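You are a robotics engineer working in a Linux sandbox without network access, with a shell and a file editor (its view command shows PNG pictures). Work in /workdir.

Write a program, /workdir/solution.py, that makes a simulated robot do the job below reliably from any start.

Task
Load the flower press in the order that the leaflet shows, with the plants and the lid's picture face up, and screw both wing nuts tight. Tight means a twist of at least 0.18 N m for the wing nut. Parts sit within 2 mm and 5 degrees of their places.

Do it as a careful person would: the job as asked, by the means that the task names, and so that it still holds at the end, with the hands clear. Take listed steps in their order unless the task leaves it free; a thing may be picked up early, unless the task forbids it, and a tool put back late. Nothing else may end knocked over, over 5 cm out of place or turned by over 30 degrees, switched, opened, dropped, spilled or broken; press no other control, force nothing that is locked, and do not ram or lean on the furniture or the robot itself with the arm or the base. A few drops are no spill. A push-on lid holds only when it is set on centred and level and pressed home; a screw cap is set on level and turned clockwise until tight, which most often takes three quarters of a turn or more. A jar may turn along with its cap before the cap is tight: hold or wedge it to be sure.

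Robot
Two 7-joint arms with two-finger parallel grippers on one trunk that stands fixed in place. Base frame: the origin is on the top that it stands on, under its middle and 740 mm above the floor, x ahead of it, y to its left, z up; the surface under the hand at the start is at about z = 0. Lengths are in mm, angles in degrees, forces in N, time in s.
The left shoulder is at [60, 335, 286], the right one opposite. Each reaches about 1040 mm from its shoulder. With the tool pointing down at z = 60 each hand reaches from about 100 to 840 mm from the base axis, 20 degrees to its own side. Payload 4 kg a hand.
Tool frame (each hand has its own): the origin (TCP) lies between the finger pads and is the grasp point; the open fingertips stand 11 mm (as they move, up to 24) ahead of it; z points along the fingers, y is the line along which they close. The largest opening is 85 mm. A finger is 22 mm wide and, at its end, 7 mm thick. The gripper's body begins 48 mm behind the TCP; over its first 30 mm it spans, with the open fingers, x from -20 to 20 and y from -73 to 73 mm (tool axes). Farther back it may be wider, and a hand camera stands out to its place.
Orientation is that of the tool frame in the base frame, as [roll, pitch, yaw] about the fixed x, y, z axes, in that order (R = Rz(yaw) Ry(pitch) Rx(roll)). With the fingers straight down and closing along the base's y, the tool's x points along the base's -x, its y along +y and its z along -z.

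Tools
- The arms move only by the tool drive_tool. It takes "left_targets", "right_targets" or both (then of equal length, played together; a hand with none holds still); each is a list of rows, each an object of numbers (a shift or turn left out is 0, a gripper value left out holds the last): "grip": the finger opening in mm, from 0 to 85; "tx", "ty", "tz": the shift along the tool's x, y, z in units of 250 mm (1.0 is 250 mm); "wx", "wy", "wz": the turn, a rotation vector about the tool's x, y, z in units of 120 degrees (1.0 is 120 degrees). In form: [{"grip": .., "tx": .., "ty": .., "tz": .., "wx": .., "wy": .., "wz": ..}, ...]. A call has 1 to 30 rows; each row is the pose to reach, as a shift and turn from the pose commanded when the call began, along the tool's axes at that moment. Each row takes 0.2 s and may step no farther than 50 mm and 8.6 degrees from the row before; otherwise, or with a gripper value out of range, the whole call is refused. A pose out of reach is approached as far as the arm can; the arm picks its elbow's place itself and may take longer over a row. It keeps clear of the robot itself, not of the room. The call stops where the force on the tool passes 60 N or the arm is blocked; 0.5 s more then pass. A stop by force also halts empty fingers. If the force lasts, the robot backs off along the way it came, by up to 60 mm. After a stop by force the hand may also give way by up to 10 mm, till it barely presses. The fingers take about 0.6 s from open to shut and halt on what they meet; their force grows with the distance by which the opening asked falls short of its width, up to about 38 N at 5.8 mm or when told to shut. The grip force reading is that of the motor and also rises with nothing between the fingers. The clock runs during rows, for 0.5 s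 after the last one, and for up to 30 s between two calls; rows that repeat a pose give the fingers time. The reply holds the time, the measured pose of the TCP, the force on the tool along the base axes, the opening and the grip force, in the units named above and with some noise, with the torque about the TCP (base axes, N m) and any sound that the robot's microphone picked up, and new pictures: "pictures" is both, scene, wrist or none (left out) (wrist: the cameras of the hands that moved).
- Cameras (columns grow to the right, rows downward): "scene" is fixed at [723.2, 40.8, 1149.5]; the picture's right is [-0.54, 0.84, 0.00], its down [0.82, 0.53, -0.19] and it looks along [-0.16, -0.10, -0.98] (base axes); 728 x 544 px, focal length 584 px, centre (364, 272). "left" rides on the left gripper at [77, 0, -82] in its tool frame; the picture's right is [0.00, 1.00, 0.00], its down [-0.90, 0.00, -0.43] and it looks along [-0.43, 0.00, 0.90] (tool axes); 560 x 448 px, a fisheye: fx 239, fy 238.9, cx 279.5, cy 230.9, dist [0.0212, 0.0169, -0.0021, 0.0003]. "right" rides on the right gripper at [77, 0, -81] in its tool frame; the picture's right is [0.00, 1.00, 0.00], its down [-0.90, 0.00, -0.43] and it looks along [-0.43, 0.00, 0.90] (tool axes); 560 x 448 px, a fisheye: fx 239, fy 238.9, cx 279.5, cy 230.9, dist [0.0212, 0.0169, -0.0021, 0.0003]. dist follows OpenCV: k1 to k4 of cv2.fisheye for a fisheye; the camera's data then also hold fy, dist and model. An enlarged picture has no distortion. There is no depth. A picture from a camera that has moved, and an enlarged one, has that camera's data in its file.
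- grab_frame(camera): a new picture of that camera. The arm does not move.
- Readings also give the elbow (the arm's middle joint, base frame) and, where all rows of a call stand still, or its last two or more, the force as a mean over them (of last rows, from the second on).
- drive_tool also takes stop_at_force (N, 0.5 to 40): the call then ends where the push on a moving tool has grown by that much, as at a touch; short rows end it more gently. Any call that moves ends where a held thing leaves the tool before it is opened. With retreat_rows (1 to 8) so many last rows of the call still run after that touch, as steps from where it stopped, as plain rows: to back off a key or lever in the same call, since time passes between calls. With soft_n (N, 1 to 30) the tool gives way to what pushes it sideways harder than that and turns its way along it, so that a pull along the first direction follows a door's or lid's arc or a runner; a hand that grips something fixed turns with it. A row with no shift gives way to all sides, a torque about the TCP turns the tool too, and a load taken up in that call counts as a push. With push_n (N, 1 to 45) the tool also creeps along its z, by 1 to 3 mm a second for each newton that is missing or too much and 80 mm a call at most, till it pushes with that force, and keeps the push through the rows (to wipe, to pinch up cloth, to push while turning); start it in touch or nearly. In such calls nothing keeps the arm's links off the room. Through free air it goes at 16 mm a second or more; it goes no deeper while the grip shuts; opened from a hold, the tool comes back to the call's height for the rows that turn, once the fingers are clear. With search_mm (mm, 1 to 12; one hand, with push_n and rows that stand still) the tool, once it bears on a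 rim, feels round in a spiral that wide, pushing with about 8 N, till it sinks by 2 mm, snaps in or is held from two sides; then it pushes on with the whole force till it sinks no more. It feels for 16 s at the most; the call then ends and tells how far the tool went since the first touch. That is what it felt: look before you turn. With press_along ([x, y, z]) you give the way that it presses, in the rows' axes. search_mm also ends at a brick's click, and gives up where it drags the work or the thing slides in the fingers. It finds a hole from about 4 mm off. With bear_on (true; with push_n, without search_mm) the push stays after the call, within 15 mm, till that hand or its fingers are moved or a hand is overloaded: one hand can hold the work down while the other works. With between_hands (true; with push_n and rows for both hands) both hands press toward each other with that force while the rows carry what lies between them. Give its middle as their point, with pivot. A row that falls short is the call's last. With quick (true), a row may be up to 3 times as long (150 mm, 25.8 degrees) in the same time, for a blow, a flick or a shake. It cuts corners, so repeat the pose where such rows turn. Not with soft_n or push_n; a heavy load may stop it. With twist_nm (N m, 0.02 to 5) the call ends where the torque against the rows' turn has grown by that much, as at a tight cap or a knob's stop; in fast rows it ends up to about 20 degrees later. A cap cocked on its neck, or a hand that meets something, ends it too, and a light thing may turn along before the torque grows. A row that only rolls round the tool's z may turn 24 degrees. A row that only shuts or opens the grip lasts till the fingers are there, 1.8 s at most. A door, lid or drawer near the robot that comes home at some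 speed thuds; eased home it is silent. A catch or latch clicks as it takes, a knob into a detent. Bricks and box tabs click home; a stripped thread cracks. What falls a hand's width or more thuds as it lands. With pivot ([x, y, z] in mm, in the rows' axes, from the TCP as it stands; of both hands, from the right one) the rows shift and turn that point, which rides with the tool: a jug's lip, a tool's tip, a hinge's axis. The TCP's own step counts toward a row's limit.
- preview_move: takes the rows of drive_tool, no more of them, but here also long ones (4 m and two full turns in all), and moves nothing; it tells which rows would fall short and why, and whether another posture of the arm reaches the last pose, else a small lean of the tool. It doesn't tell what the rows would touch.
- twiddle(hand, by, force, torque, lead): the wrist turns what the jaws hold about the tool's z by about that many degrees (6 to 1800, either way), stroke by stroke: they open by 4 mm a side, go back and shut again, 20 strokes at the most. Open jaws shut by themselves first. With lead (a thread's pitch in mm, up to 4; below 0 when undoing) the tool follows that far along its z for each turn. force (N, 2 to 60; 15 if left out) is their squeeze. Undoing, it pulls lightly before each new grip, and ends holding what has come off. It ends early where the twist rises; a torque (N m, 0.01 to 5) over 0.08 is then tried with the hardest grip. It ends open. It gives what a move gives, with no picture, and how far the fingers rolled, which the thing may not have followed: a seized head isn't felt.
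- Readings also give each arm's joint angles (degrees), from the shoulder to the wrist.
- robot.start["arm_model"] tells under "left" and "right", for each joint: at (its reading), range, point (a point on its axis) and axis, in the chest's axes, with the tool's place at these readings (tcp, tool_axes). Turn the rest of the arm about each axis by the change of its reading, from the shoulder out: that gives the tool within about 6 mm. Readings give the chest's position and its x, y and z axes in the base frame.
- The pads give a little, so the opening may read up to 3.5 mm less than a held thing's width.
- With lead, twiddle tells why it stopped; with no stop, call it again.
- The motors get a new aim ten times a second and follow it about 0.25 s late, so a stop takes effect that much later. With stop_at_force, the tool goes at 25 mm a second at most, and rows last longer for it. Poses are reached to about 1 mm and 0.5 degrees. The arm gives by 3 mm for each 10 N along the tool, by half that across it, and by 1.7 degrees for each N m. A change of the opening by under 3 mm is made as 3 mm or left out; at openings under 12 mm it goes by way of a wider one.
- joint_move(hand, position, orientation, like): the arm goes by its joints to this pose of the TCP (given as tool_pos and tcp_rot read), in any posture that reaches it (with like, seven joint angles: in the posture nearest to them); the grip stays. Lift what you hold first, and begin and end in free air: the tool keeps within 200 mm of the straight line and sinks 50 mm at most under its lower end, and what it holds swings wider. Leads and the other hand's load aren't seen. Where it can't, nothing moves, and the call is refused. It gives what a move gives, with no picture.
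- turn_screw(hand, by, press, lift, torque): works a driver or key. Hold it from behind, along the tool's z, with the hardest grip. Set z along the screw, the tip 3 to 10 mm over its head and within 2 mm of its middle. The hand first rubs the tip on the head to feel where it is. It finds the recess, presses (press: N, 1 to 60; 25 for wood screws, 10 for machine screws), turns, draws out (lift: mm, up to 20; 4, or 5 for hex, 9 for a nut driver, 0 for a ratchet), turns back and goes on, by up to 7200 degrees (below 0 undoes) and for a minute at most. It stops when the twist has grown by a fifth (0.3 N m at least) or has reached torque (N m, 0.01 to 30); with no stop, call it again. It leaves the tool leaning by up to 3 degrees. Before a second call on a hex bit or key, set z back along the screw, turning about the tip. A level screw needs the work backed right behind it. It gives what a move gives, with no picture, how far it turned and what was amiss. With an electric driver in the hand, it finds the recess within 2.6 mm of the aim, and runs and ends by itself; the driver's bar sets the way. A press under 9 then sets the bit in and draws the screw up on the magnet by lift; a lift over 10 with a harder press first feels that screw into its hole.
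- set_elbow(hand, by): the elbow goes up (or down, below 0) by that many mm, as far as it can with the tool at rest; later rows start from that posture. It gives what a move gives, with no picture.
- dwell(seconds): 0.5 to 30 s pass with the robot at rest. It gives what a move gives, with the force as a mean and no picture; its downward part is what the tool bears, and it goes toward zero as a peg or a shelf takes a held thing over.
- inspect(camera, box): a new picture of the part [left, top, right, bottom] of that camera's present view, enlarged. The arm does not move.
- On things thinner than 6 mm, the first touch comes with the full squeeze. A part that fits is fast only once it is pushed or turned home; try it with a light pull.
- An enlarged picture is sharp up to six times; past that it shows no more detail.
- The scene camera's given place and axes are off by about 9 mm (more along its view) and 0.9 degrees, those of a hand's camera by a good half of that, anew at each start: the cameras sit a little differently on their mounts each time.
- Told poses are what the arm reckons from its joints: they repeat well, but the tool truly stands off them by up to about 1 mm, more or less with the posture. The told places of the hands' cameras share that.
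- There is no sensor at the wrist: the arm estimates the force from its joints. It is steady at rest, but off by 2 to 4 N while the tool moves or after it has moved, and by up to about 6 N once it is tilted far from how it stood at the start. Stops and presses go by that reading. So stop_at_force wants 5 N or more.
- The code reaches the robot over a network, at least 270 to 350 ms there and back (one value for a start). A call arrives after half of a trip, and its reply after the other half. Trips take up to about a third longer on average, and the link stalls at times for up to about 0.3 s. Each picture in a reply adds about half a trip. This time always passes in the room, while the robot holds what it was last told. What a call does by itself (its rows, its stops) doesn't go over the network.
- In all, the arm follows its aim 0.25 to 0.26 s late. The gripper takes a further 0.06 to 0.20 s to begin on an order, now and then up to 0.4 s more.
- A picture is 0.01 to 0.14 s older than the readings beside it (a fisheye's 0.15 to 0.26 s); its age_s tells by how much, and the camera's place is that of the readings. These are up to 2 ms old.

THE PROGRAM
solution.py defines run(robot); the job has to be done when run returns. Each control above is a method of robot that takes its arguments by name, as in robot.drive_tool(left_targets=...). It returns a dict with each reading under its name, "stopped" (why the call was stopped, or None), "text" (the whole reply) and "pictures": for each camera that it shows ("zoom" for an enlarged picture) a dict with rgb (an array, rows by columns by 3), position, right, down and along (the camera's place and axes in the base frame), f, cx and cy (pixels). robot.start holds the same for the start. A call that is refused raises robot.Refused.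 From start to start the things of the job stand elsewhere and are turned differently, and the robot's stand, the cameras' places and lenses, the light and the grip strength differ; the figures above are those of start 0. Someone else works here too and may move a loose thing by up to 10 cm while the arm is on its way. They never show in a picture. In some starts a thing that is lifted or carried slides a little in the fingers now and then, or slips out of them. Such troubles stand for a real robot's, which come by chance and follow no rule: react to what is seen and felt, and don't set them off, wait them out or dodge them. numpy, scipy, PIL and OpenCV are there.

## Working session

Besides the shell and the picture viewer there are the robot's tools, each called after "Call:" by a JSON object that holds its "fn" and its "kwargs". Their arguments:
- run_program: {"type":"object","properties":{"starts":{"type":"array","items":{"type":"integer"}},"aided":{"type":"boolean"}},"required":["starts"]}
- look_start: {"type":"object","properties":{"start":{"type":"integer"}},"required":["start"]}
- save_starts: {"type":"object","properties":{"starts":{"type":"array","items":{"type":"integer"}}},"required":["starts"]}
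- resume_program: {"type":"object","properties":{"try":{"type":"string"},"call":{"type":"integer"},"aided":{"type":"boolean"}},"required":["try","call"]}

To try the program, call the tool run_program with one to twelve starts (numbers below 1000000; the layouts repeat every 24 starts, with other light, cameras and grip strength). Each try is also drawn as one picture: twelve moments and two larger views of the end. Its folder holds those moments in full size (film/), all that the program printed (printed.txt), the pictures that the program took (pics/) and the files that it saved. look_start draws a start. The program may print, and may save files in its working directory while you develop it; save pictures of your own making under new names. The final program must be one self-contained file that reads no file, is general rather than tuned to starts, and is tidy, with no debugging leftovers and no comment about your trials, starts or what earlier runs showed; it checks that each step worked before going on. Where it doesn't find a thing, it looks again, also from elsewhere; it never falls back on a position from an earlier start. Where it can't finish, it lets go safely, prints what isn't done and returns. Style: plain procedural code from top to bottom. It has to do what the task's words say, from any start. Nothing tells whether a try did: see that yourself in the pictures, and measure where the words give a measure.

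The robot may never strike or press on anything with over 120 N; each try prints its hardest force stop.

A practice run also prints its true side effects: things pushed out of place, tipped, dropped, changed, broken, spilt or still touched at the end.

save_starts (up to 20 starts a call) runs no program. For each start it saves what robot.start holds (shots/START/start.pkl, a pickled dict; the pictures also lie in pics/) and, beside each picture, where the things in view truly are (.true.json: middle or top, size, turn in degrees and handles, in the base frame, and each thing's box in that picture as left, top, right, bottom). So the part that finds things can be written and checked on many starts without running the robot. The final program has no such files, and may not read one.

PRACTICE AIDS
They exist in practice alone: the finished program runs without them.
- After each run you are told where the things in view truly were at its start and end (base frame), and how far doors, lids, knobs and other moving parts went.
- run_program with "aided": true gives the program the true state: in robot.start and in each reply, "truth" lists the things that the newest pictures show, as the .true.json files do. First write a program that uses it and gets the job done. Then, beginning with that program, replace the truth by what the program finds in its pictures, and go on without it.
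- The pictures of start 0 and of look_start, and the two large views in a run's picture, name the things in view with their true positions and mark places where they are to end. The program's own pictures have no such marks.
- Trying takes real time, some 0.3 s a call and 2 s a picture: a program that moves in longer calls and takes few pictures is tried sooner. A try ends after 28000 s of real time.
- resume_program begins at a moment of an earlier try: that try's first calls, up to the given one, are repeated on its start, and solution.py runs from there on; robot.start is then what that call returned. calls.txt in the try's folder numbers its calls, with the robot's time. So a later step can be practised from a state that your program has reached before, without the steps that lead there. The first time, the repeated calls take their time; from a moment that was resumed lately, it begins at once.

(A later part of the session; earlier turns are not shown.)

```bash
cd /workdir && sed -n 1011,1500p solution.py
```

```text
    plan = plate_grasp(hand, pose, kind)
    if plan is None:
        return None
    grasp, room = plan
    if room < 10.5 and attempt % 4 < 3:
        make_room(hand, pose, kind)
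        return None
    opening = PLATE[1] + np.clip(room - 7, 4, 11)
    travel(hand, backed_off(grasp, 22), grasp[0][2] + 58, grip=opening, step=20)
    reach_down(hand, grasp, kind != "lid" and not on_block(pose, kind))
    view = look(hand)
    seen, support = fit_plate([view], pose, kind, (3, 1.5, 0.8))
    if support > 0.55 and bite(state["pose"][hand], seen) > 0:
        held = compose(invert(state["pose"][hand]), seen)
        set_grip(hand, 0 if kind == "lid" else PLATE[1] - 4)
        if holds(hand, PLATE[1] + 0.3):
            state["taken from"] = state["aim"][hand]
            if abs(local(seen, grasp[0])[0]) > 42:
                return pull_out(hand, held)
            remember(None, pose)
            move(hand, raised(state["aim"][hand], 12), step=6)
            return held[0] * [1, 0, 1], held[1] if held[1][0, 0] > 0 else held[1] @ turn(180 * Z)
    state["missed"].append(grasp)
    let_go(hand, opening, 60)
    return None


def put_back(hand):
    """Set what the hand holds, if anything, down where it came from."""
    if gripping(hand):
        opening = state["width"][hand] + 9
        if travel(hand, raised(state["taken from"], 15), 100):
            move(hand, state["taken from"], step=3, stop_at_force=6)
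        let_go(hand, opening, 60)


def measure_held(hand, held, kind, closely):
    """Where a plate sits in the fingers now, in the tool's frame, or None if it can't be made out."""
    view = look(hand)
    tool = tool_pose(view)
    best, support = fit_plate([view], compose(tool, held), kind, (5, 3, 1.5, 0.8))
    if support < 0.7:
        for pitch in (0, -5, 5, -10, 10, -17, 17):
            for shift in (0, -10, 10):
                guess = compose(tool, compose((held[0] + shift * X, turn(pitch * Y)), (np.zeros(3), held[1])))
                pose, share = fit_plate([view], guess, kind, (8, 4, 2, 0.8))
                if share > support and abs(local(tool, pose[0])[1]) < 4:
                    best, support = pose, share
    views = [view]
    if closely and support > 0.5:
        views = [zoom(hand, place(best, x * X), 38) for x in (75, -80)]
        best, support = fit_plate(views, best, kind, (1.5, 0.8, 0.5))
    held = compose(invert(tool), best)
    return held if support > 0.5 else None


def turn_over(hand, held, kind):
    """Hold a plate upright by its back for the other hand to take by its face. Gives its pose in that tool, or None."""
    other = OTHER[hand]
    back = (np.array([490.0, 0.0, 200.0]), facing(hand, 90) @ turn(90 * Y) @ turn(180 * X))
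    travel(hand, (back[0] + 60 * SIDE[hand] * Y, facing(hand, 90)), 110)
    held = measure_held(hand, held, kind, True) if gripping(hand) else None
    if held is None or not move(hand, compose(back, invert(held)), step=20):
        return None
    face = compose(compose(state["pose"][hand], held), (-THICK[kind] * Z, turn(180 * X)))
    beside = local(face, state["pose"][hand][0])[0]
    depth = min(THICK[kind] + 4, 11)
    grasp = compose(face, ([beside - np.copysign(32, beside), 0, tip_reach(PLATE[1]) - depth], down(0)))
    travel(other, (back[0] + 190 * SIDE[other] * Y, facing(other, 90)), 200, grip=68)
    move(other, backed_off(grasp, 120), backed_off(grasp, 60), step=20)
    close = zoom(other, face[0], 40)
    if kind_in(close, face) == kind:
        reach_down(other, grasp, False)
        set_grip(other, 0 if kind == "lid" else PLATE[1] - 4)
    passed = holds(other, PLATE[1] + 0.3)
    held = compose(invert(state["pose"][other]), face)
    empty, laden = (hand, other) if passed else (other, hand)
    set_grip(empty, 68)
    away = backed_off(state["aim"][empty], 190)
    move(empty, backed_off(state["aim"][empty], 30), away, (away[0], facing(empty, 90)), step=20)
    park(empty)
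    move(laden, (back[0], facing(laden, 90)), step=20)
    return (held[0] * [1, 0, 1], held[1]) if passed else None


def over_press(hand, held, top):
    """The tool pose that puts a held plate over the bolts, with its face at that height."""
    along, across, spin = OFFSETS[state["refusals"][hand] % len(OFFSETS)]
    axes = state["press"][1] @ turn(180 * (end_for(hand) > 0) * Z)
    goal = compose((at_height(state["press"][0], top), axes), ([along, across, 0], turn(spin * Z)))
    return compose(goal, invert(held))


def thread_plate(hand, held, kind):
    """Lower a held plate over both bolts and let it go on the stack."""
    for _ in range(5):
        carry = over_press(hand, held, BOLT_TOP + THICK[kind] + 14)
        if not gripping(hand) or not measure_press(hand, carry[1], carry[0][2], 48):
            return False
        held = measure_held(hand, held, kind, True)
        if held is None:
            return False
        ready = over_press(hand, held, BOLT_TOP + THICK[kind] + 3)
        move(hand, raised(ready, 9), step=20)
        settle(hand, ready, 0.5)
        entered = move(hand, raised(state["aim"][hand], -11), step=2.5, stop_at_force=6)
        if not gripping(hand):
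            return False
        now = measure_held(hand, held, kind, False)
        if entered and now is not None:
            ends = place(compose(state["pose"][hand], now), [BOLT_X * X, -BOLT_X * X])
            if ends[:, 2].max() - THICK[kind] < BOLT_TOP - 4.5:
                lowest = min(place(state["pose"][hand], fingertip_corners(PLATE[1]))[:, 2].min() - 0.8,
                             ends[:, 2].mean() - THICK[kind])
                move(hand, raised(state["aim"][hand], stack_height() + 0.3 - lowest), step=5, stop_at_force=6)
                let_go(hand, 64, 105 - state["aim"][hand][0][2])
                return True
        held = now or held
        state["refusals"][hand] += 1
        move(hand, raised(state["aim"][hand], 30), step=8)
    return False


def plate_seated(hand, kind):
    """Whether that plate shows on top of the stack, with both bolts standing clear."""
    top = (at_height(state["press"][0], stack_height() + THICK[kind]), state["press"][1])
    close = zoom(hand, top[0], 40)
    return kind_in(close, top) == kind and all(find_bolt(hand, bolt_tip(end)) is not None for end in (-1, 1))


def lies_in_place(pose, kind):
    press = state["press"]
    return (flat_gap(pose[0], press[0]) < 3.5 and abs(pose[1][:, 0] @ press[1][:, 0]) > 0.999
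            and abs(pose[0][2] - stack_height() - THICK[kind]) < 2.5 and lean(pose[1][:, 2]) < 3)


def loose_plate(kind, hand, near, turned):
    """The loose plate of that kind that is nearest to a place; if a look round shows none, one that may be its back."""
    stations = [(side, x, y * SIDE[side]) for x, y in ((470, 290), (330, 330), (600, 290), (520, 60))
                for side in (hand, OTHER[hand])]
    for station in [None] + stations:
        if station is not None:
            survey_plates(*station)
        plates = [plate for plate in state["plates"] if plate["kind"] == kind]
        if plates:
            return min(plates, key=lambda plate: flat_gap(plate["pose"][0], near))
    for tries, back in product((0, 1), BACKS.get(kind, ())):
        for plate in sorted(state["plates"], key=lambda plate: flat_gap(plate["pose"][0], near)):
            if plate["kind"] == back and sum(flat_gap(plate["pose"][0], spot) < 30 for spot in turned) == tries:
                return plate
    return None


def look_for_fallen(hand, kind, near):
    """List the plates afresh round the place where one was lost."""
    state["plates"] = []
    survey_plates(hand, *near[:2], (5, 20, 35, 50, 64))
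    if not any(plate["kind"] == kind and flat_gap(plate["pose"][0], near) < 130 for plate in state["plates"]):
        side = covered_side(hand)
        if side is not None:
            shift_press(-30 * side)
            survey_plates(hand, *(state["press"][0] + 80 * side + 50 * X)[:2])


def add_plate(kind):
    """Put the next plate on the stack, trying again after a miss or a slip."""
    if np.linalg.norm(state["shifted"]) > 45:
        shift_press(-60 * unit(state["shifted"]))
    near, turned = state["press"][0] + 250 * SIDE[state["busy"]] * Y, []
    for attempt in range(20):
        plate = loose_plate(kind, state["busy"], near, turned)
        if plate is None:
            return False
        near = plate["pose"][0]
        hand = state["busy"] = hand_for(plate["pose"][0])
        park(OTHER[hand])
        pose = close_look(hand, plate, kind)
        if pose is not None:
            if lies_in_place(pose, kind) and plate_seated(hand, kind):
                remember(None, pose)
                return True
            held = pick_plate(hand, pose, kind, attempt)
            if held is None:
                continue
            lifted = compose(state["pose"][hand], held)
            if plate["kind"] != kind and kind_in(zoom(hand, lifted[0], 40), lifted) != kind:
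                turned.append(pose[0])
                held = turn_over(hand, held, kind)
                hand = hand if held is None else OTHER[hand]
            if held is not None and thread_plate(hand, held, kind) and plate_seated(hand, kind):
                return True
            put_back(hand)
            near = state["pose"][hand][0]
        look_for_fallen(hand, kind, near)
    return False


# ---------------------------------------------------------------- finding washers and nuts
# Their frames have the origin in the middle of the foot and z along the hole; a nut's x runs along its wings.

def part_model(kind):
    """A washer or nut as convex solids (outward normals with distances) and points along its sharp edges."""
    radius, height = (HUB_R, HUB_H) if kind == "nut" else (WASHER_R, WASHER_H)
    solids = [(np.vstack([ring(np.zeros(3), 1.0, 16)[0], Z, -Z]), np.r_[np.full(16, radius), height, 0])]
    lines = [ring(z * Z, r, int(4.8 * r)) for z in (0, height) for r in (radius, 4.1)]
    if kind == "nut":
        corners = np.array([[x, WING_Y, z] for x, z in WING])
        edges = np.roll(corners, -1, axis=0) - corners
        normals = unit(np.cross(Y, edges))
        distances = np.r_[(normals * corners).sum(axis=1), WING_Y, WING_Y]
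        solids += [(np.vstack([normals * [side, 1, 1], Y, -Y]), distances) for side in (1, -1)]
        for corner, edge in zip(corners, edges):
            count = int(np.linalg.norm(edge) / 1.3) + 1
            points = corner + (np.arange(count)[:, None] + 0.5) / count * edge
            for mirror in ((1, 1, 1), (1, -1, 1), (-1, 1, 1), (-1, -1, 1)):
                lines.append((points * mirror, np.tile(unit(edge) * mirror, (count, 1))))
    return {"solids": solids, "radius": radius, "height": height,
            "points": np.vstack([line[0] for line in lines]), "tangents": np.vstack([line[1] for line in lines])}


def part_edges(kind, view, pose):
    """The points and tangents of the edges that a view shows of a part, in the part's frame."""
    model, eye = state["models"][kind], local(pose, camera_pose(view)[0])
    flanks = np.array([side * model["radius"] * unit(np.cross(Z, eye)) + z * Z
                       for side in (1, -1) for z in np.arange(1, model["height"], 1.2)])
    points = np.vstack([model["points"], flanks])
    tangents = np.vstack([model["tangents"], np.tile(Z, (len(flanks), 1))])
    visible = np.ones(len(points), bool)
    for normals, distances in model["solids"]:
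        room, rate = distances - 0.1 - points @ normals.T, (eye - points) @ normals.T
        reach = room / np.where(np.abs(rate) < 1e-9, 1e-9, rate)
        visible &= np.where(rate < 0, reach, 0).max(axis=1, initial=0) >= np.where(rate >= 0, reach, 1).min(axis=1)
    return points[visible], tangents[visible]


def middle_of(kind, pose):
    return place(pose, MIDDLE[kind] * Z)


def shrunk(view, point, scale):
    """An enlarged picture brought to about that many pixels for each mm at a point."""
    factor = min(1.0, scale * np.linalg.norm(point - camera_pose(view)[0]) / view["f"][0])
    size = np.round(np.array(view["rgb"].shape[1::-1]) * factor).astype(int)
    factor = size / view["rgb"].shape[1::-1]
    rgb = cv2.resize(view["rgb"], size.tolist(), interpolation=cv2.INTER_AREA)
    return dict(view, rgb=rgb, f=view["f"] * factor, c=(view["c"] + 0.5) * factor - 0.5)


def attitudes(kind, upright):
    """The ways in which a part may stand and, unless it is known to be upright, lie or lean."""
    if kind == "washer":
        return [np.eye(3)] + [turn(yaw * Z) @ turn(tilt * X) for yaw in range(0, 360, 30) for tilt in (15, 30, 45)]
    lying = [turn(yaw * Z) @ turn(tilt * X) @ turn(roll * Z) for yaw in range(0, 360, 12)
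             for tilt in (55, 75, 92, 112, 130) for roll in (-18, 0, 18)]
    rolled = [turn(yaw * Z) @ turn(tilt * X) @ turn(roll * Z) for yaw in range(0, 360, 15)
              for tilt in (70, 92, 114) for roll in (-60, -38, 38, 60, 90)]
    steep = [turn(yaw * Z) @ turn(tilt * X) @ turn(roll * Z) for yaw in range(0, 360, 30)
             for tilt in (28, 155) for roll in range(0, 180, 20)]
    standing = [turn(yaw * Z) for yaw in range(0, 180, 6)]
    return standing + ([] if upright else lying + rolled + steep + [axes @ turn(180 * X) for axes in standing])


def guess_parts(kind, views, centre, reach, rises, upright):
    """Slide a part over the pictures in every attitude. Gives scores and poses, the best first."""
    views = [shrunk(view, centre, 2.0) for view in views]
    maps = [np.array([cv2.GaussianBlur(cv2.dilate(layer, np.ones((2, 2))), (0, 0), 0.7)
                      for layer in edge_maps(view, 0.7)]) for view in views]
    steps = np.arange(-reach, reach + 0.1, 0.6)
    places = centre + np.stack(np.meshgrid(steps, steps, rises), axis=-1).reshape(-1, len(rises), 3)
    shifts = [(project(view, places) - project(view, centre)).astype(np.float32) for view in views]
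    found = []
    for axes in attitudes(kind, upright):
        pose, total = (centre - MIDDLE[kind] * axes[:, 2], axes), 0
        for view, layers, shift in zip(views, maps, shifts):
            points, tangents = part_edges(kind, view, pose)
            span = int(np.abs(shift).max()) + 1
            scores = shift_scores(view, layers, place(pose, points), tangents @ axes.T, span)
            total = total + sample(scores, shift + span)
        best = np.unravel_index(np.argmax(total), total.shape)
        found.append((total[best] / len(views), (pose[0] + places[best] - centre, axes)))
    return sorted(found, key=lambda item: -item[0])


def part_match(kind, view, pose):
    """How clearly a picture shows edges where a part in that pose has them (0 to 1)."""
    view = shrunk(view, pose[0], 4.0)
    points, tangents = part_edges(kind, view, pose)
    shown = ~behind_gripper(view, place(pose, points))
    if shown.sum() < 15:
        return 0.0
    scores = shift_scores(view, edge_maps(view, 0.8), place(pose, points[shown]), tangents[shown] @ pose[1].T, 1, True)
    return float(scores.max())


def fit_part(kind, views, pose, reaches=(1.8, 1.2, 0.8, 0.5), spread=(5, 5, 5, 20, 20, 20), frame=np.eye(3)):
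    """Fit a part's edges to pictures; spread bounds its shift and turn in a frame. Gives its pose and its match."""
    middle = (middle_of(kind, pose), pose[1])
    scales = [view["f"][0] / np.linalg.norm(middle[0] - camera_pose(view)[0]) for view in views]
    step = np.zeros(6 + 2 * len(views))

    def pose_at(x):
        return compose(nudge(middle, np.r_[frame @ x[:3], frame @ x[3:6]]), (-MIDDLE[kind] * Z, np.eye(3)))

    def slipped(x):
        """Each picture may be off by a little, as the arm is."""
        slips = x[6:].reshape(-1, 2)
        return [dict(view, c=view["c"] + scale * slip) for view, scale, slip in zip(views, scales, slips)]

    def residuals(x):
        errors = [misfit(dict(edges, view=view), pose_at(x), 0.0) / edges["scale"]
                  for edges, view in zip(found, slipped(x))]
        return np.r_[np.arcsinh(np.concatenate(errors) / 0.2), x[:6] / spread, (x[:6] / spread) ** 2, x[6:] / VIEW_SLIP]

    for reach in reaches:
        found, pose = [], pose_at(step)
        for view in slipped(step):
            points, tangents = part_edges(kind, view, pose)
            pixels, across, scale, _, good = find_edges(view, place(pose, points), tangents @ pose[1].T, reach, 1.0)
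            found.append({"points": points[good], "pixels": pixels[good], "across": across[good], "scale": scale[good]})
        if sum(len(edges["points"]) for edges in found) < 15:
            return pose, 0.0
        step = least_squares(residuals, step, loss="soft_l1", x_scale=np.r_[1, 1, 1, 5, 5, 5, np.ones(len(step) - 6)],
                             max_nfev=12).x
    pose = pose_at(step)
    match = float(np.mean([part_match(kind, view, pose) for view in slipped(step)]))
    middle = middle_of(kind, pose)
    # What the slips of the pictures have in common is a shift of the part.
    rates = np.vstack([(project(view, middle + frame.T) - project(view, middle)).T / scale
                       for view, scale in zip(views, scales)])
    shift = np.linalg.solve(rates.T @ rates + np.diag((0.1 / np.array(spread[:3])) ** 2), rates.T @ step[6:])
    return (pose[0] + frame @ shift, pose[1]), match


def part_in(kind, views, centre, reach, rises):
    """The pose of the part that enlarged pictures of one place show, and how well it matches."""
    fits, tried = [], []
    for _, pose in guess_parts(kind, views, centre, reach, rises, False):
        if len(fits) < 5 and all(pose_gap(pose, other)[0] > 4 or pose_gap(pose, other)[1] > 20 for other in tried):
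            tried.append(pose)
            fits.append(fit_part(kind, views, pose))
    pose = max(fits, key=lambda fit: fit[1])[0]
    if len(views) > 1:
        axes = turn(heading(pose[1][:, 0]) * Z) if lean(pose[1][:, 2]) < 12 else pose[1]
        fits += [fit_part(kind, views, (pose[0] + rise * Z, axes), (1.2, 0.8, 0.5)) for rise in (-1.2, 0, 1.2)]
    return max(fits, key=lambda fit: fit[1])


def clutter(view, centre, size):
    """Places where a picture shows edges of all directions, as a small part has them; the clearest first."""
    rgb, seen, points = plane_view(view, (at_height(centre, 12), np.eye(3)), size, 1.0)
    seen = cv2.erode((seen & ~behind_gripper(view, points)).astype(np.uint8), np.ones((21, 21)))
    maps = edge_maps({"rgb": 60 * np.log(rgb + 25)}, 0.8)
    strength = [cv2.GaussianBlur(np.maximum(layer - 0.15, 0), (0, 0), 7) for layer in maps]
    score = np.sort(strength, axis=0)[:4].mean(axis=0) * seen
    rows, columns = np.nonzero((score > 0.02) & (score == cv2.dilate(score, np.ones((21, 21)))))
    return points[rows, columns][np.argsort(-score[rows, columns])]


def over_lid(point, margin=0.0):
    x, y, _ = local(state["press"], point)
    return abs(x) < PLATE[0] / 2 + margin and abs(y) < PLATE[1] / 2 + margin


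def is_fitted(kind, point):
    return any(flat_gap(point, bolt_tip(end)) < 24 for end in state["fitted"][kind])


def measure_part(hand, kind, centre):
    """Look at a part closely from four sides. Gives its pose and the pictures, or None."""
    axes = facing(hand, 90)
    z = 105 if over_lid(centre, 130) else 78
    for _ in range(2):
        centre, views = at_height(centre, min(centre[2], LID_TOP + 12)), []
        for x, y in ((0, 0), (15, 65), (15, -65), (70, 0)):
            if travel(hand, camera_over(hand, centre + axes @ [x, y, 0], axes, z), z, grip=85):
                views.append(zoom(hand, centre, 36))
        if len(views) < 2:
            break
        pose, match = part_in(kind, views, centre, 9, np.arange(-10.5, 10.6, 1.5))
        if match > 0.4 and middle_of(kind, pose)[2] > -1:
            return None if is_fitted(kind, pose[0]) else (pose, views)
        pose, match = part_in(kind, views[:1], centre, 16, [0.0])
        if match < 0.36:
            break
        centre = middle_of(kind, pose)
    return None


def spot_part(hand, kind, x, y):
    """Look down from a height and try the likely places round there. Gives what measure_part gives."""
    travel(hand, (np.array([max(x + 40, 400), y, 165.0]), facing(hand, 165)), 130, grip=85)
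    view = look(hand)
    eye, places, on_lid = camera_pose(view)[0], [], []
    for point in clutter(view, np.array([x, y, 0]), (300, 380)):
        high = eye + (point - eye) * (eye[2] - LID_TOP - 5) / (eye[2] - point[2])
        if over_lid(high):
            on_lid.append(high)
        elif point[0] > 335 or abs(point[1]) > 290:
            places.append(point)
    likely = []
    for point in places[:5] + on_lid[:6] + places[5:8]:
        if not is_fitted(kind, point):
            close = zoom(hand, point, 36)
            pose, match = part_in(kind, [close], point, 12, [0.0])
            if match > 0.36:
                likely.append((match, at_height(middle_of(kind, pose), point[2])))
            if match > 0.5:
                break
    for _, centre in sorted(likely, key=lambda item: -item[0])[:3]:
        found = measure_part(hand, kind, centre)
        if found is not None:
            return found
    return None


def find_part(hand, kind, near):
    """A loose washer or nut: first where it was last seen, then over the hand's side of the table."""
    park(OTHER[hand])
    stations = [(x, y * SIDE[hand]) for x, y in ((520, 400), (380, 420), (630, 400), (540, 200), (400, 170),
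                                                 (500, 0), (620, 0), (500, 540), (500, -150))]
    for x, y in ([] if near is None else [near[:2]]) + stations:
        found = spot_part(hand, kind, x, y)
        if found is not None:
            return found
    return None


# ---------------------------------------------------------------- taking washers and nuts

def ground_round(kind, pose, views):
    """Heights on a 1 mm grid round a loose part: the mat where any picture shows it, else the board."""
    centre, mat = at_height(middle_of(kind, pose), 0), False
    for view in views:
        rgb, seen, _ = plane_view(view, (centre, np.eye(3)), (100, 100), 1.0)
        mat = mat | (cv2.medianBlur(is_mat(rgb).astype(np.uint8), 3) > 0) & seen
    disc = cv2.getStructuringElement(cv2.MORPH_ELLIPSE, (17, 17) if kind == "nut" else (25, 25))
    heights = BOARD_TOP * cv2.morphologyEx((~mat).astype(np.uint8), cv2.MORPH_OPEN, disc)
    lowest = place(pose, state["models"][kind]["points"])[:, 2].min()
    floor = min((0, BOARD_TOP, BLOCK_TOP, LID_TOP), key=lambda level: abs(level - lowest))
    return centre, cv2.dilate(np.maximum(heights, floor), np.ones((3, 3)))


def height_under(points, ground):
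    """The height of the ground, or of the loaded press, under each point."""
    cells = np.clip(np.round(points[..., :2] - ground[0][:2]).astype(int) + 50, 0, 100)
    x, y, _ = np.moveaxis(local(state["press"], points), -1, 0)
    off_bolt = np.hypot(np.abs(x) - BOLT_X, y)
    off_base = np.maximum(np.abs(x) - BASE[0] / 2, np.abs(y) - BASE[1] / 2)
    nut = (off_bolt < 19) & np.isin(np.sign(x), state["fitted"]["nut"])
    press = np.select([nut, off_bolt < 5, off_bolt < 11, off_base < -2, off_base < 1],
                      [NUT_SEAT + 20, BOLT_TOP, LID_TOP + WASHER_H, LID_TOP, BASE_TOP])
    return np.maximum(ground[1][cells[..., 0], cells[..., 1]], press)


def gripper_points(width):
    """Points under the fingers, their links, the body and the camera, as the hand shuts on a thing that wide."""
    half, tip = width / 2, tip_reach(width)
    fingers = [[x, side * (half + y), tip - z] for x in np.linspace(-11.5, 11.5, 7) for side in (1, -1)
               for y, z in ((1, 0), (4, 0), (7.5, 0), (11, 0), (15, 12), (19, 26))]
    links = [[x, y * (half + 40), tip - 34] for x in (-20, 0, 20) for y in np.linspace(-1, 1, 9)]
    body = [[x, y, -48] for x in (-20, 20) for y in (-73, -50, 50, 73)]
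    camera = [[x, y, -60] for x in (60, 100) for y in (-22, 22)]
    return np.array(fingers + links + body + camera)


def deepest(point, axes, width, ground, most):
    """The grasp with the fingertips as far past a point as the ground lets them go, and how far that is."""
    depths = np.arange(most - 22, most + 0.1, 0.5)
    places = point + np.outer(depths - tip_reach(width), axes[:, 2])
    points = places[:, None] + gripper_points(width) @ axes.T
    clear = np.cumprod((points[..., 2] > height_under(points, ground) + 0.2).all(axis=1)).sum()
    return (places[max(clear - 1, 0)], axes), depths[max(clear - 1, 0)]


def check_part(hand, kind, pose):
    """See a part again from just over it, its height being known. Gives the same pose back if it is hidden."""
    middle = middle_of(kind, pose)
    view = zoom(hand, middle, 30)
    points, tangents = part_edges(kind, view, pose)
    shift = best_shift(view, place(pose, points), tangents @ pose[1].T, middle, 7)[0] - middle
    seen, match = fit_part(kind, [view], (pose[0] + shift, pose[1]), (1.2, 0.8, 0.5), (3, 3, 0.1, 1, 1, 5))
    return seen if match > 0.4 else pose


def take_part(hand, kind, pose, grasp, width, touch, give=3.2):
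    """Reach a grasp that was planned for a part's pose and lift the part. Gives its pose in the tool, or None."""
    travel(hand, backed_off(grasp, 45), 105 if over_lid(pose[0], 130) else 78, grip=width + 8)
    move(hand, backed_off(grasp, 24), step=15)
    seen = check_part(hand, kind, pose)
    grasp = (grasp[0] + at_height(middle_of(kind, seen) - middle_of(kind, pose), 0), grasp[1])
```

```bash
cd /workdir && sed -n 1501,2000p solution.py
```

```text
    reach_down(hand, grasp, touch)
    held = compose(invert(state["pose"][hand]), seen)
    if pose_gap(grasp, state["pose"][hand])[0] < 9 and width - give < set_grip(hand, 0) < width + 2.5:
        state["taken from"], shut = state["aim"][hand], state["width"][hand]
        move(hand, raised(state["aim"][hand], 14), step=5)
        if holds(hand, shut, 3) or (state["width"][hand] > 8 and gripping(hand)):
            return held[0] - middle_of(kind, held) * Y, held[1]
        # The part has sprung out, and the fingers may have shut on a bolt or a peg instead.
        move(hand, raised(state["taken from"], 3), step=3, stop_at_force=5)
    set_grip(hand, width + 8)
    state["missed"].append(grasp)
    move(hand, backed_off(state["aim"][hand], 50), step=15)
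    return None


def carry_in(hand):
    """Bring a held part from the hand's side of the table to the press, low so that it can't fall far."""
    gate = camera_over(hand, bolt_tip(end_for(hand)), facing(hand, 90), 66)
    if SIDE[hand] * (state["aim"][hand][0][1] - gate[0][1]) > 0:
        travel(hand, gate, 66, step=30)


def held_part(hand, kind, held):
    """Where a part sits in the fingers now, in the tool's frame, or None if it can't be made out."""
    if not gripping(hand):
        return None
    tool = state["pose"][hand]
    view = zoom(hand, middle_of(kind, compose(tool, held)), 26)
    hinge = middle_of(kind, held)
    reaches = (1.6, 1.0, 0.6, 0.4)
    best, most = fit_part(kind, [view], compose(tool, held), reaches, (1, 1, 0.1, 0.5, 0.5, 8), tool[1])
    for count, (x, z, pitch) in enumerate(product((0, -3, 3), (0, 3), (0, -14, 14))):
        if count == 1 and most > 0.5:
            break
        guess = compose((hinge + [x, 0, z], turn(pitch * Y)), (held[0] - hinge, held[1]))
        pose, match = fit_part(kind, [view], compose(tool, guess), reaches, (3, 1, 1.5, 4, 15, 8), tool[1])
        if match > most + 0.03:
            best, most = pose, match
    now = compose(invert(tool), best)
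    return now if most > 0.33 else None


# ---------------------------------------------------------------- putting washers and nuts on the bolts

def end_for(hand):
    """The end of the press that lies on a hand's side."""
    return int(SIDE[hand] * np.sign(state["press"][1][1, 0]))


def sight_bolt(hand, z):
    """Find the bolt on the hand's side afresh, from straight over it. Tells whether it was found."""
    end, axes, laden = end_for(hand), facing(hand, 90), gripping(hand)
    for attempt in range(4):
        travel(hand, camera_over(hand, bolt_tip(end), axes, z), z, step=25)
        if laden and not gripping(hand):
            break
        tip = find_bolt(hand, bolt_tip(end), 14)
        if tip is not None:
            state["press"] = (state["press"][0] + tip - bolt_tip(end), state["press"][1])
            return True
        if state["holding"]:
            break
        search_press(hand, axes, attempt)
    return False


def over_bolt(hand, held, yaw, rise):
    """The tool pose that puts a held part upright over the bolt on the hand's side."""
    axis = -held[1][:, 2]
    axes = facing(hand, yaw) @ turn(unit(np.cross(axis, Z)) * lean(axis))
    return state["tip"] + rise * Z - axes @ held[0], axes


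def line_up(hand, kind, held, yaw, offset=0.0):
    """Bring a held part to just over its bolt, by sight of both. Gives its pose in the tool, or None."""
    state["tip"] = bolt_tip(end_for(hand))
    travel(hand, over_bolt(hand, held, yaw, 27), 100, step=25)
    held = held_part(hand, kind, held)
    if held is None:
        return None
    # Where glare hides the tip from here, the sighting from straight above stands.
    tip = find_bolt(hand, state["tip"], 4)
    state["tip"] = (state["tip"] if tip is None else tip) + offset
    move(hand, over_bolt(hand, held, yaw, 8), step=10)
    settle(hand, over_bolt(hand, held, yaw, 3), 0.45)
    return held if gripping(hand) else None


def washer_seated(hand):
    """Whether a washer lies round the bolt on the hand's side."""
    tip = bolt_tip(end_for(hand))
    travel(hand, (at_height(tip, 105), facing(hand, 90)), 105, grip=45)
    tip = find_bolt(hand, tip)
    if tip is None:
        return False
    view = zoom(hand, at_height(tip, LID_TOP + 4), 26)
    fits = [fit_part("washer", [view], (at_height(tip, LID_TOP + rise), np.eye(3)), spread=(0.3, 0.3, 2, 8, 8, 1))
            for rise in (0, 2.5, 5, 7.5)]
    pose, match = max(fits, key=lambda fit: fit[1])
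    return match > 0.38 and flat_gap(pose[0], tip) < 2


def thread_washer(hand, held):
    """Lower a held washer over its bolt and let it go on the lid."""
    carry_in(hand)
    for offset in (0.0, 0.7 * Y, -0.7 * Y, 0.7 * X, -0.7 * X):
        if not gripping(hand) or not sight_bolt(hand, 100):
            return False
        lined = line_up(hand, "washer", held, 90, offset)
        if lined is None:
            continue
        lowest = place(state["pose"][hand], np.vstack([fingertip_corners(2 * WASHER_R), lined[0]]))[:, 2].min()
        move(hand, raised(state["aim"][hand], LID_TOP + 1.0 - lowest), step=2, stop_at_force=6)
        held = held_part(hand, "washer", lined) or lined
        foot = place(state["pose"][hand], held[0])
        if foot[2] < BOLT_TOP - 3.5:
            let_go(hand, 32, 30)
            return True
        move(hand, raised(state["aim"][hand], 25), step=8)
    return False


def washer_grasp(hand, pose, ground):
    """The best way to take a washer across, down its axis, and whether the fingers go on to the ground."""
    axis, on_post = pose[1][:, 2], abs(pose[0][2] - BLOCK_TOP) < 2.5
    tilt = turn(unit(np.cross(Z, axis)) * lean(axis)) if lean(axis) > 6 else np.eye(3)
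    options = []
    for yaw, offset in product(range(-90, 170, 15), (0, -6, 6)):
        axes = tilt @ facing(hand, yaw)
        grasp, depth = deepest(pose[0] - offset * axes[:, 0], axes, 2 * WASHER_R, ground, -0.5)
        cost = min(-depth, 3) - depth / 10 + 5 * abs(axes[2, 1]) + abs(offset) / 12 + abs(yaw - 90) / 300
        options.append((cost, backed_off(grasp, -3 * on_post), not on_post))
    return best_option(options)


def add_washer(hand):
    """Put a washer on the bolt on a hand's side, trying again after a miss or a slip."""
    near = None
    for _ in range(10):
        found = find_part(hand, "washer", near)
        if found is None:
            return False
        pose, views = found
        near = pose[0]
        if flat_gap(near, bolt_tip(end_for(hand))) < 4 and near[2] < BOLT_TOP - 3:
            return True
        grasp, touch = washer_grasp(hand, pose, ground_round("washer", pose, views))
        held = take_part(hand, "washer", pose, grasp, 2 * WASHER_R, touch)
        if held is not None:
            if thread_washer(hand, held) and washer_seated(hand):
                return True
            put_back(hand)
            near = state["pose"][hand][0]
    return False


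# ---------------------------------------------------------------- standing a nut up

def wing_grasp(hand, pose, ground):
    """The best way to take a lying nut by its wing tips, the camera on the wings' side, and its width; or None."""
    rims = np.array([[[side * x, y, z] for x, z in np.linspace(WING[2], WING[3], 5) for y in (-WING_Y, WING_Y)]
                     for side in (1, -1)])
    contact, along, across = place(pose, WING[3][1] * Z), pose[1][:, 2], pose[1][:, 0]
    options = []
    for share, pitch, offset in product((0, 0.5, 1), (0, 8, 16, 24), range(-4, 15, 2)):
        closing = unit(across * [1, 1, share])
        under = unit(closing * closing[2] - Z)
        ahead = np.cross(closing, under) * np.sign(np.cross(closing, under) @ along)
        axes = np.column_stack([ahead, np.cross(under, ahead), under]) @ turn(-pitch * Y)
        grasp, _ = deepest(contact - offset * axes[:, 0], axes, WING_SPAN, ground, 7)
        x, _, z = np.moveaxis(local(grasp, place(pose, rims)), -1, 0)
        cover = np.minimum(11 - np.abs(x), tip_reach(WING_SPAN) - z)
        hold = np.minimum(cover, 4 - 0.35 * (WING[3][1] - rims[..., 2])).max(axis=1).min()
        swing = np.degrees(np.arccos(-axes[:, 2] @ along))
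        below = -local(pose, place(grasp, fingertip_corners(WING_SPAN)))[:, 2].min()
        skew = np.degrees(np.arccos(min(closing @ across, 1)))
        cost = -hold + 0.05 * max(swing - 75, 0) + 0.1 * max(swing - 92, 0) + 0.3 * max(below + 1.5, 0)
        if hold > 1.6 and swing < 118 and skew < 25 and wrist_span(hand, grasp) > 260:
            options.append((cost + 0.03 * skew + 0.02 * abs(offset), grasp, WING_SPAN - 0.5))
    return best_option(options)


def pinch_grasp(hand, pose, ground):
    """The best way to take a nut from above however it lies, and its width between the fingers."""
    cloud, centre = place(pose, state["models"]["nut"]["points"]), place(pose, 6 * Z)
    options = []
    for yaw, pitch, offset in product(range(-110, 170, 10), (0, -14, 14, -28, 28), (0, -6, 6)):
        axes = facing(hand, yaw) @ turn(pitch * Y)
        x, y, _ = local((centre, axes), cloud).T
        y = y[np.abs(x + offset) < 12.5]
        width, square = np.ptp(y), np.abs(axes[:, 1] @ pose[1]).max()
        grasp, depth = deepest(centre + axes @ [-offset, y.min() + width / 2, 0], axes, width, ground, 7)
        cost = -min(depth, 5) + 15 * (1 - square) + width / 10 + abs(pitch) / 14 + abs(offset) / 6 + abs(yaw - 45) / 200
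        if wrist_span(hand, grasp) > 260:
            options.append((cost, grasp, width))
    return best_option(options)


def set_on_lid(hand, held, axes, spot):
    """Set a held nut down at a spot on the lid with the tool turned so. Gives where its middle is, or None."""
    width = state["width"][hand]
    solid = np.vstack([place(held, state["models"]["nut"]["points"]), fingertip_corners(width)]) @ axes.T
    goal = (at_height(spot - axes @ place(held, 4 * Z), LID_TOP - solid[:, 2].min()), axes)
    if not move(hand, (at_height(goal[0], 108), axes), raised(goal, 6), step=12) or not gripping(hand):
        return None
    move(hand, raised(goal, -2.5), step=1.5, stop_at_force=5)
    ease(hand)
    centre = middle_of("nut", compose(state["pose"][hand], held))
    set_grip(hand, width + 12)
    high = raised(state["aim"][hand], 50)
    move(hand, raised(state["aim"][hand], 10), high, (high[0], facing(hand, 90)), step=15)
    return centre


def bring_nut(hand, held, by_wings):
    """Put a held nut on the lid beside its bolt, stood up if it is held by its wing tips. Gives its place, or None."""
    carry_in(hand)
    if not gripping(hand) or not sight_bolt(hand, 108):
        return None
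    axes, inward = facing(hand, 90), -end_for(hand) * state["press"][1][:, 0]
    if not by_wings:
        if lean(axes @ held[1][:, 2]) > 150:
            # A nut that is upside down is set down aslant, so that it topples onto its side.
            axes = min((down(heading(inward) + 90 * side) @ turn(28 * side * X) @ held[1].T for side in (1, -1)),
                       key=lambda option: abs(yaw_of(hand, option) - 45))
        return set_on_lid(hand, held, axes, bolt_tip(end_for(hand)) + 42 * inward)
    raise_elbow(hand, 20)
    held, inward = held_part(hand, "nut", held), -SIDE[hand] * Y
    if held is None:
        return None
    axis = axes @ held[1][:, 2]
    axes = turn(unit(np.cross(axis, Z)) * lean(axis)) @ axes
    axes = turn((heading(inward) - heading(axes[:, 2])) * Z) @ axes
    axes = turn(np.cross(Z, inward) * max(lean(-axes[:, 2]) - 86, 0)) @ axes
    return set_on_lid(hand, held, axes, bolt_tip(end_for(hand)) + 33 * inward)


def on_bolt(hand, pose):
    """Whether a nut sits on the bolt on the hand's side."""
    return lean(pose[1][:, 2]) < 12 and pose[0][2] > NUT_SEAT - 1.3 and flat_gap(pose[0], bolt_tip(end_for(hand))) < 12


def upright_nut(hand, near):
    """Get a nut to stand upright on the lid beside the hand's bolt, unless it is on it. Gives its pose, or None."""
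    found, misses = None, 0
    for _ in range(14):
        found = found or find_part(hand, "nut", near)
        if found is None:
            return None
        pose, views = found
        beside = over_lid(pose[0], -3) and 26 < flat_gap(pose[0], bolt_tip(end_for(hand))) < 54
        if on_bolt(hand, pose) or (beside and lean(pose[1][:, 2]) < 12):
            return pose
        ground = ground_round("nut", pose, views)
        wings = wing_grasp(hand, pose, ground) if misses % 3 < 2 and lean(pose[1][:, 2]) > 55 else None
        plan = wings or pinch_grasp(hand, pose, ground)
        if plan is None:
            return None
        held = take_part(hand, "nut", pose, *plan, touch=True, give=3.2 if wings else plan[1] - 6)
        misses = misses + 1 if held is None else 0
        centre = middle_of("nut", pose) if held is None else bring_nut(hand, held, wings is not None)
        put_back(hand)
        near = state["pose"][hand][0] if centre is None else centre
        found = None if centre is None else measure_part(hand, "nut", centre)
    return None


# ---------------------------------------------------------------- screwing a nut on

def hold_press(hand):
    """Take the lid across its width at the hand's own end, leaning away from the other end."""
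    park(OTHER[hand])
    for attempt in range(4):
        press, end, axes = state["press"], end_for(hand), leaning(hand, 0)
        travel(hand, (at_height(place(press, end * 70 * X), 125), axes), 110, grip=72)
        view = look(hand)
        seen = press_in(view, press[0], 120)
        # This view shows the long sides well and the ends badly, so the place along the press is kept.
        if seen is not None and np.all(np.abs(local(seen, press[0])[:2]) < (45, 22)):
            press = state["press"] = (place(seen, local(seen, press[0]) * X), seen[1])
            grasp = (at_height(place(press, end * 72 * X), LID_TOP - 9), leaning(hand, 38))
            grasp = backed_off(grasp, tip_reach(PLATE[1]))
            move(hand, (at_height(grasp[0], 125), grasp[1]), raised(grasp, 25), step=20)
            if move(hand, grasp, step=5, stop_at_force=8):
                set_grip(hand, 0)
                if holds(hand, PLATE[1], 2.5):
                    state["holding"].append(hand)
                    return True
            let_go(hand, 72, 70)
        search_press(hand, axes, attempt)
    return False


def start_nut(hand, pose):
    """Take a standing nut by its hub, set it on its bolt and give it a first turn under a light push."""
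    if not sight_bolt(hand, 105):
        return False
    yaw = wrap(yaw_of(hand, down(heading(pose[1][:, 0]))) + 40, 180) - 40
    grasp = (pose[0] + (2.2 + tip_reach(2 * HUB_R)) * Z, facing(hand, yaw))
    held = take_part(hand, "nut", pose, grasp, 2 * HUB_R, False)
    if held is None or not travel(hand, (at_height(bolt_tip(end_for(hand)), 105), grasp[1]), step=15):
        return False
    held = line_up(hand, "nut", held, 5 - 135 * SIDE[hand])
    if held is None:
        return False
    move(hand, raised(state["aim"][hand], -8), step=1, stop_at_force=5)
    tip, (position, axes) = state["tip"], state["aim"][hand]
    spins = [turn(-angle * Z) for angle in np.arange(7.5, 271, 7.5)]
    move(hand, *[(tip + spin @ (position - tip), spin @ axes) for spin in spins], push_n=5, twist_nm=STOP_TWIST)
    set_grip(hand, WINGS_CLEAR)
    state["aim"][hand] = state["pose"][hand]
    return True


def stroke_axes(hand, angle):
    """The tool's axes when it has come that far in a clockwise stroke of half a turn."""
    return facing(hand, 28 + SIDE[hand] * (angle - 90))


def stroke_angle(hand, axes):
    """Where in a stroke the fingers lie flat against wings that run along the x of these axes."""
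    return wrap(heading(stroke_axes(hand, 70)[:, 0]) - heading(axes[:, 0]), 180) + 70


def roll_rows(angle, step=12.5):
    return [{"wz": float(part / 120)} for part in np.linspace(0, angle, int(abs(angle) / step) + 2)[1:]]


def play(hand, rows, **options):
    """Run rows that only roll and shift along the tool's z. Tells whether they ran to their end."""
    stopped = note(state["robot"].drive_tool(**{hand + "_targets": rows}, **options))["stopped"]
    goal = compose(state["aim"][hand], (250 * rows[-1].get("tz", 0) * Z, turn(120 * rows[-1].get("wz", 0) * Z)))
    state["aim"][hand] = state["pose"][hand] if stopped else goal
    return not stopped


def standing_nut(views, centre):
    """Find an upright nut in each picture and cross the lines of sight. Gives its pose and the lesser match."""
    fits, weights, aims = [], 0, 0
    for view in views:
        guesses = guess_parts("nut", [view], centre, 12, [0.0], True)[:4]
        fits.append(max((fit_part("nut", [view], pose, spread=(5, 5, 2, 1, 1, 20)) for _, pose in guesses),
                        key=lambda fit: fit[1]))
        middle = middle_of("nut", fits[-1][0])
        ray = unit(middle - camera_pose(view)[0])
        across = np.eye(3) - np.outer(ray, ray)
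        weights, aims = weights + across, aims + across @ middle
    (_, match), (clearest, _) = sorted(fits, key=lambda fit: fit[1])
    return (np.linalg.solve(weights, aims) - MIDDLE["nut"] * Z, turn(heading(clearest[1][:, 0]) * Z)), match


def nut_on_bolt(hand):
    """See the nut on the hand's bolt from two sides. Gives its pose, or None."""
    tip = bolt_tip(end_for(hand))
    travel(hand, (at_height(tip, 107), stroke_axes(hand, 180)), 107, grip=WINGS_CLEAR)
    views = [zoom(hand, tip + 4 * Z, 30)]
    play(hand, roll_rows(-180))
    views.append(zoom(hand, tip + 4 * Z, 30))
    pose, match = standing_nut(views, tip + 4 * Z)
    return pose if match > 0.4 and pose[0][2] < BOLT_TOP else None


def lasting_twist(hand):
    """Turn a little farther and let go. Gives the twist that the nut held against the resting hand, in N m."""
    rows = roll_rows(6, 2.5)
    play(hand, rows + rows[-1:] * 2)
    loaded = state["moment"][hand][2]
    set_grip(hand, WINGS_CLEAR)
    return loaded - state["moment"][hand][2]


def run_down(hand, pose):
    """Turn a nut by its wings, stroke by stroke, till it stops the hand. Gives the twist that it holds and its turn."""
    angle, height, turned = stroke_angle(hand, pose[1]), pose[0][2], 0.0
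    play(hand, roll_rows(angle))
    settle(hand, (at_height(pose[0], height + 12 + tip_reach(0)), stroke_axes(hand, angle)), 0.7, 2)
    for _ in range(17):
        play(hand, [{"grip": 0.0}, {"tz": 1.5 / 250}])
        if state["width"][hand] < 1.5:
            break
        start = heading(state["pose"][hand][1][:, 0])
        free = play(hand, roll_rows(180 - angle, 12.5 if height > NUT_SEAT + 2.5 else 7.5), twist_nm=STOP_TWIST)
        turned += wrap(start - heading(state["pose"][hand][1][:, 0]) - 90) + 90
        if free:
            sink, back, angle = min(PITCH * (180 - angle) / 360, max(height - NUT_SEAT, 0)), -180, 0
            height -= sink
        else:
            torque = lasting_twist(hand)
            if torque > TIGHT:
                return torque, turned
            angle, sink = stroke_angle(hand, state["pose"][hand][1]), 0
            back = wrap(heading(state["aim"][hand][1][:, 0]) - heading(stroke_axes(hand, angle)[:, 0]) + 90) - 90
        rows = [{"grip": WINGS_CLEAR}] + roll_rows(back)
        play(hand, rows + [dict(rows[-1], tz=(sink - 1.5) / 250)])
    set_grip(hand, WINGS_CLEAR)
    return 0.0, turned


def tighten(hand):
    """Run the nut down its bolt till it is tight, and see that it sits on the washer. Gives its turn, or None."""
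    torque, total = 0.0, 0.0
    for _ in range(4):
        pose = nut_on_bolt(hand)
        if pose is None:
            return None
        if torque > TIGHT and pose[0][2] < NUT_SEAT + 2.6:
            return total
        torque, turned = run_down(hand, pose)
        total += turned
    return None


def add_nut(hand):
    """Screw a nut tight on the bolt on a hand's side, trying again after a miss or a slip."""
    near = None
    for _ in range(7):
        pose = upright_nut(hand, near)
        if pose is None:
            return False
        started = hold_press(OTHER[hand]) and (on_bolt(hand, pose) or start_nut(hand, pose))
        tight = started and tighten(hand) is not None
        put_back(hand)
        release_press()
        if tight:
            return True
        near = pose[0]
    return False


def retighten_nuts():
    """The stack settles under the nuts, so try them in turn till neither gives any more."""
    firm = 0
    for hand in 5 * HANDS:
        turned = tighten(hand) if hold_press(OTHER[hand]) else None
        release_press()
        firm = firm + 1 if turned is not None and turned < 25 else 0
        if firm == 2:
            return True
    return False


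# ---------------------------------------------------------------- the job

def begin(robot):
    state.clear()
    state.update(robot=robot, pose={}, width={}, squeeze={}, moment={}, joints={}, lens={}, seat={})
    state.update(mount={hand: np.zeros(6) for hand in HANDS}, models={kind: part_model(kind) for kind in MIDDLE})
    state.update(plates=[], stack=[], fitted={kind: [] for kind in MIDDLE}, missed=[], busy="right", holding=[])
    state.update(shifted=np.zeros(3), refusals={hand: 0 for hand in HANDS})
    note(robot.start)
    state["aim"] = dict(state["pose"])
    for hand in HANDS:
        state["lens"][hand] = make_view(robot.start["pictures"][hand], hand)
        state["seat"][hand] = compose(invert(state["pose"][hand]), state["lens"][hand]["told"])


def do_job(todo):
    """Go through the leaflet's steps till one fails, and strike those that are done off the list."""
    if not all(calibrate(hand) for hand in HANDS):
        return
    for kind in ORDER:
        if not add_plate(kind):
            return
        state["stack"].append(kind)
        todo.pop(0)
    for kind, add in (("washer", add_washer), ("nut", add_nut)):
        for hand in HANDS:
            if not add(hand):
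                return
            state["fitted"][kind].append(end_for(hand))
            todo.pop(0)
    if retighten_nuts():
        todo.pop(0)


def clear_hands():
    """Set down what is still held and take both hands away."""
    for hand in HANDS:
        try:
            release_press()
            put_back(hand)
            park(hand)
        except state["robot"].Refused as error:
            print(f"The {hand} hand could not be taken away: {error}")


def run(robot):
    todo = ORDER + [f"{hand} {kind}" for kind in MIDDLE for hand in HANDS] + ["last check of the nuts"]
    begin(robot)
    try:
        do_job(todo)
    except (robot.Refused, ValueError, cv2.error) as error:
        print("Stopped:", error)
    clear_hands()
    print("Not done: " + ", ".join(todo) + "." if todo else "The press is loaded and both wing nuts are tight.")
```

```bash
cd /workdir && cp solution.py tmp/solution_final_a.py && md5sum solution.py && grep -nE 'say\(|keep\(|open\(|pickle|truth' solution.py
```

```text
9ed35d99ff511ac9b477ec6c9030dc51  solution.py
```

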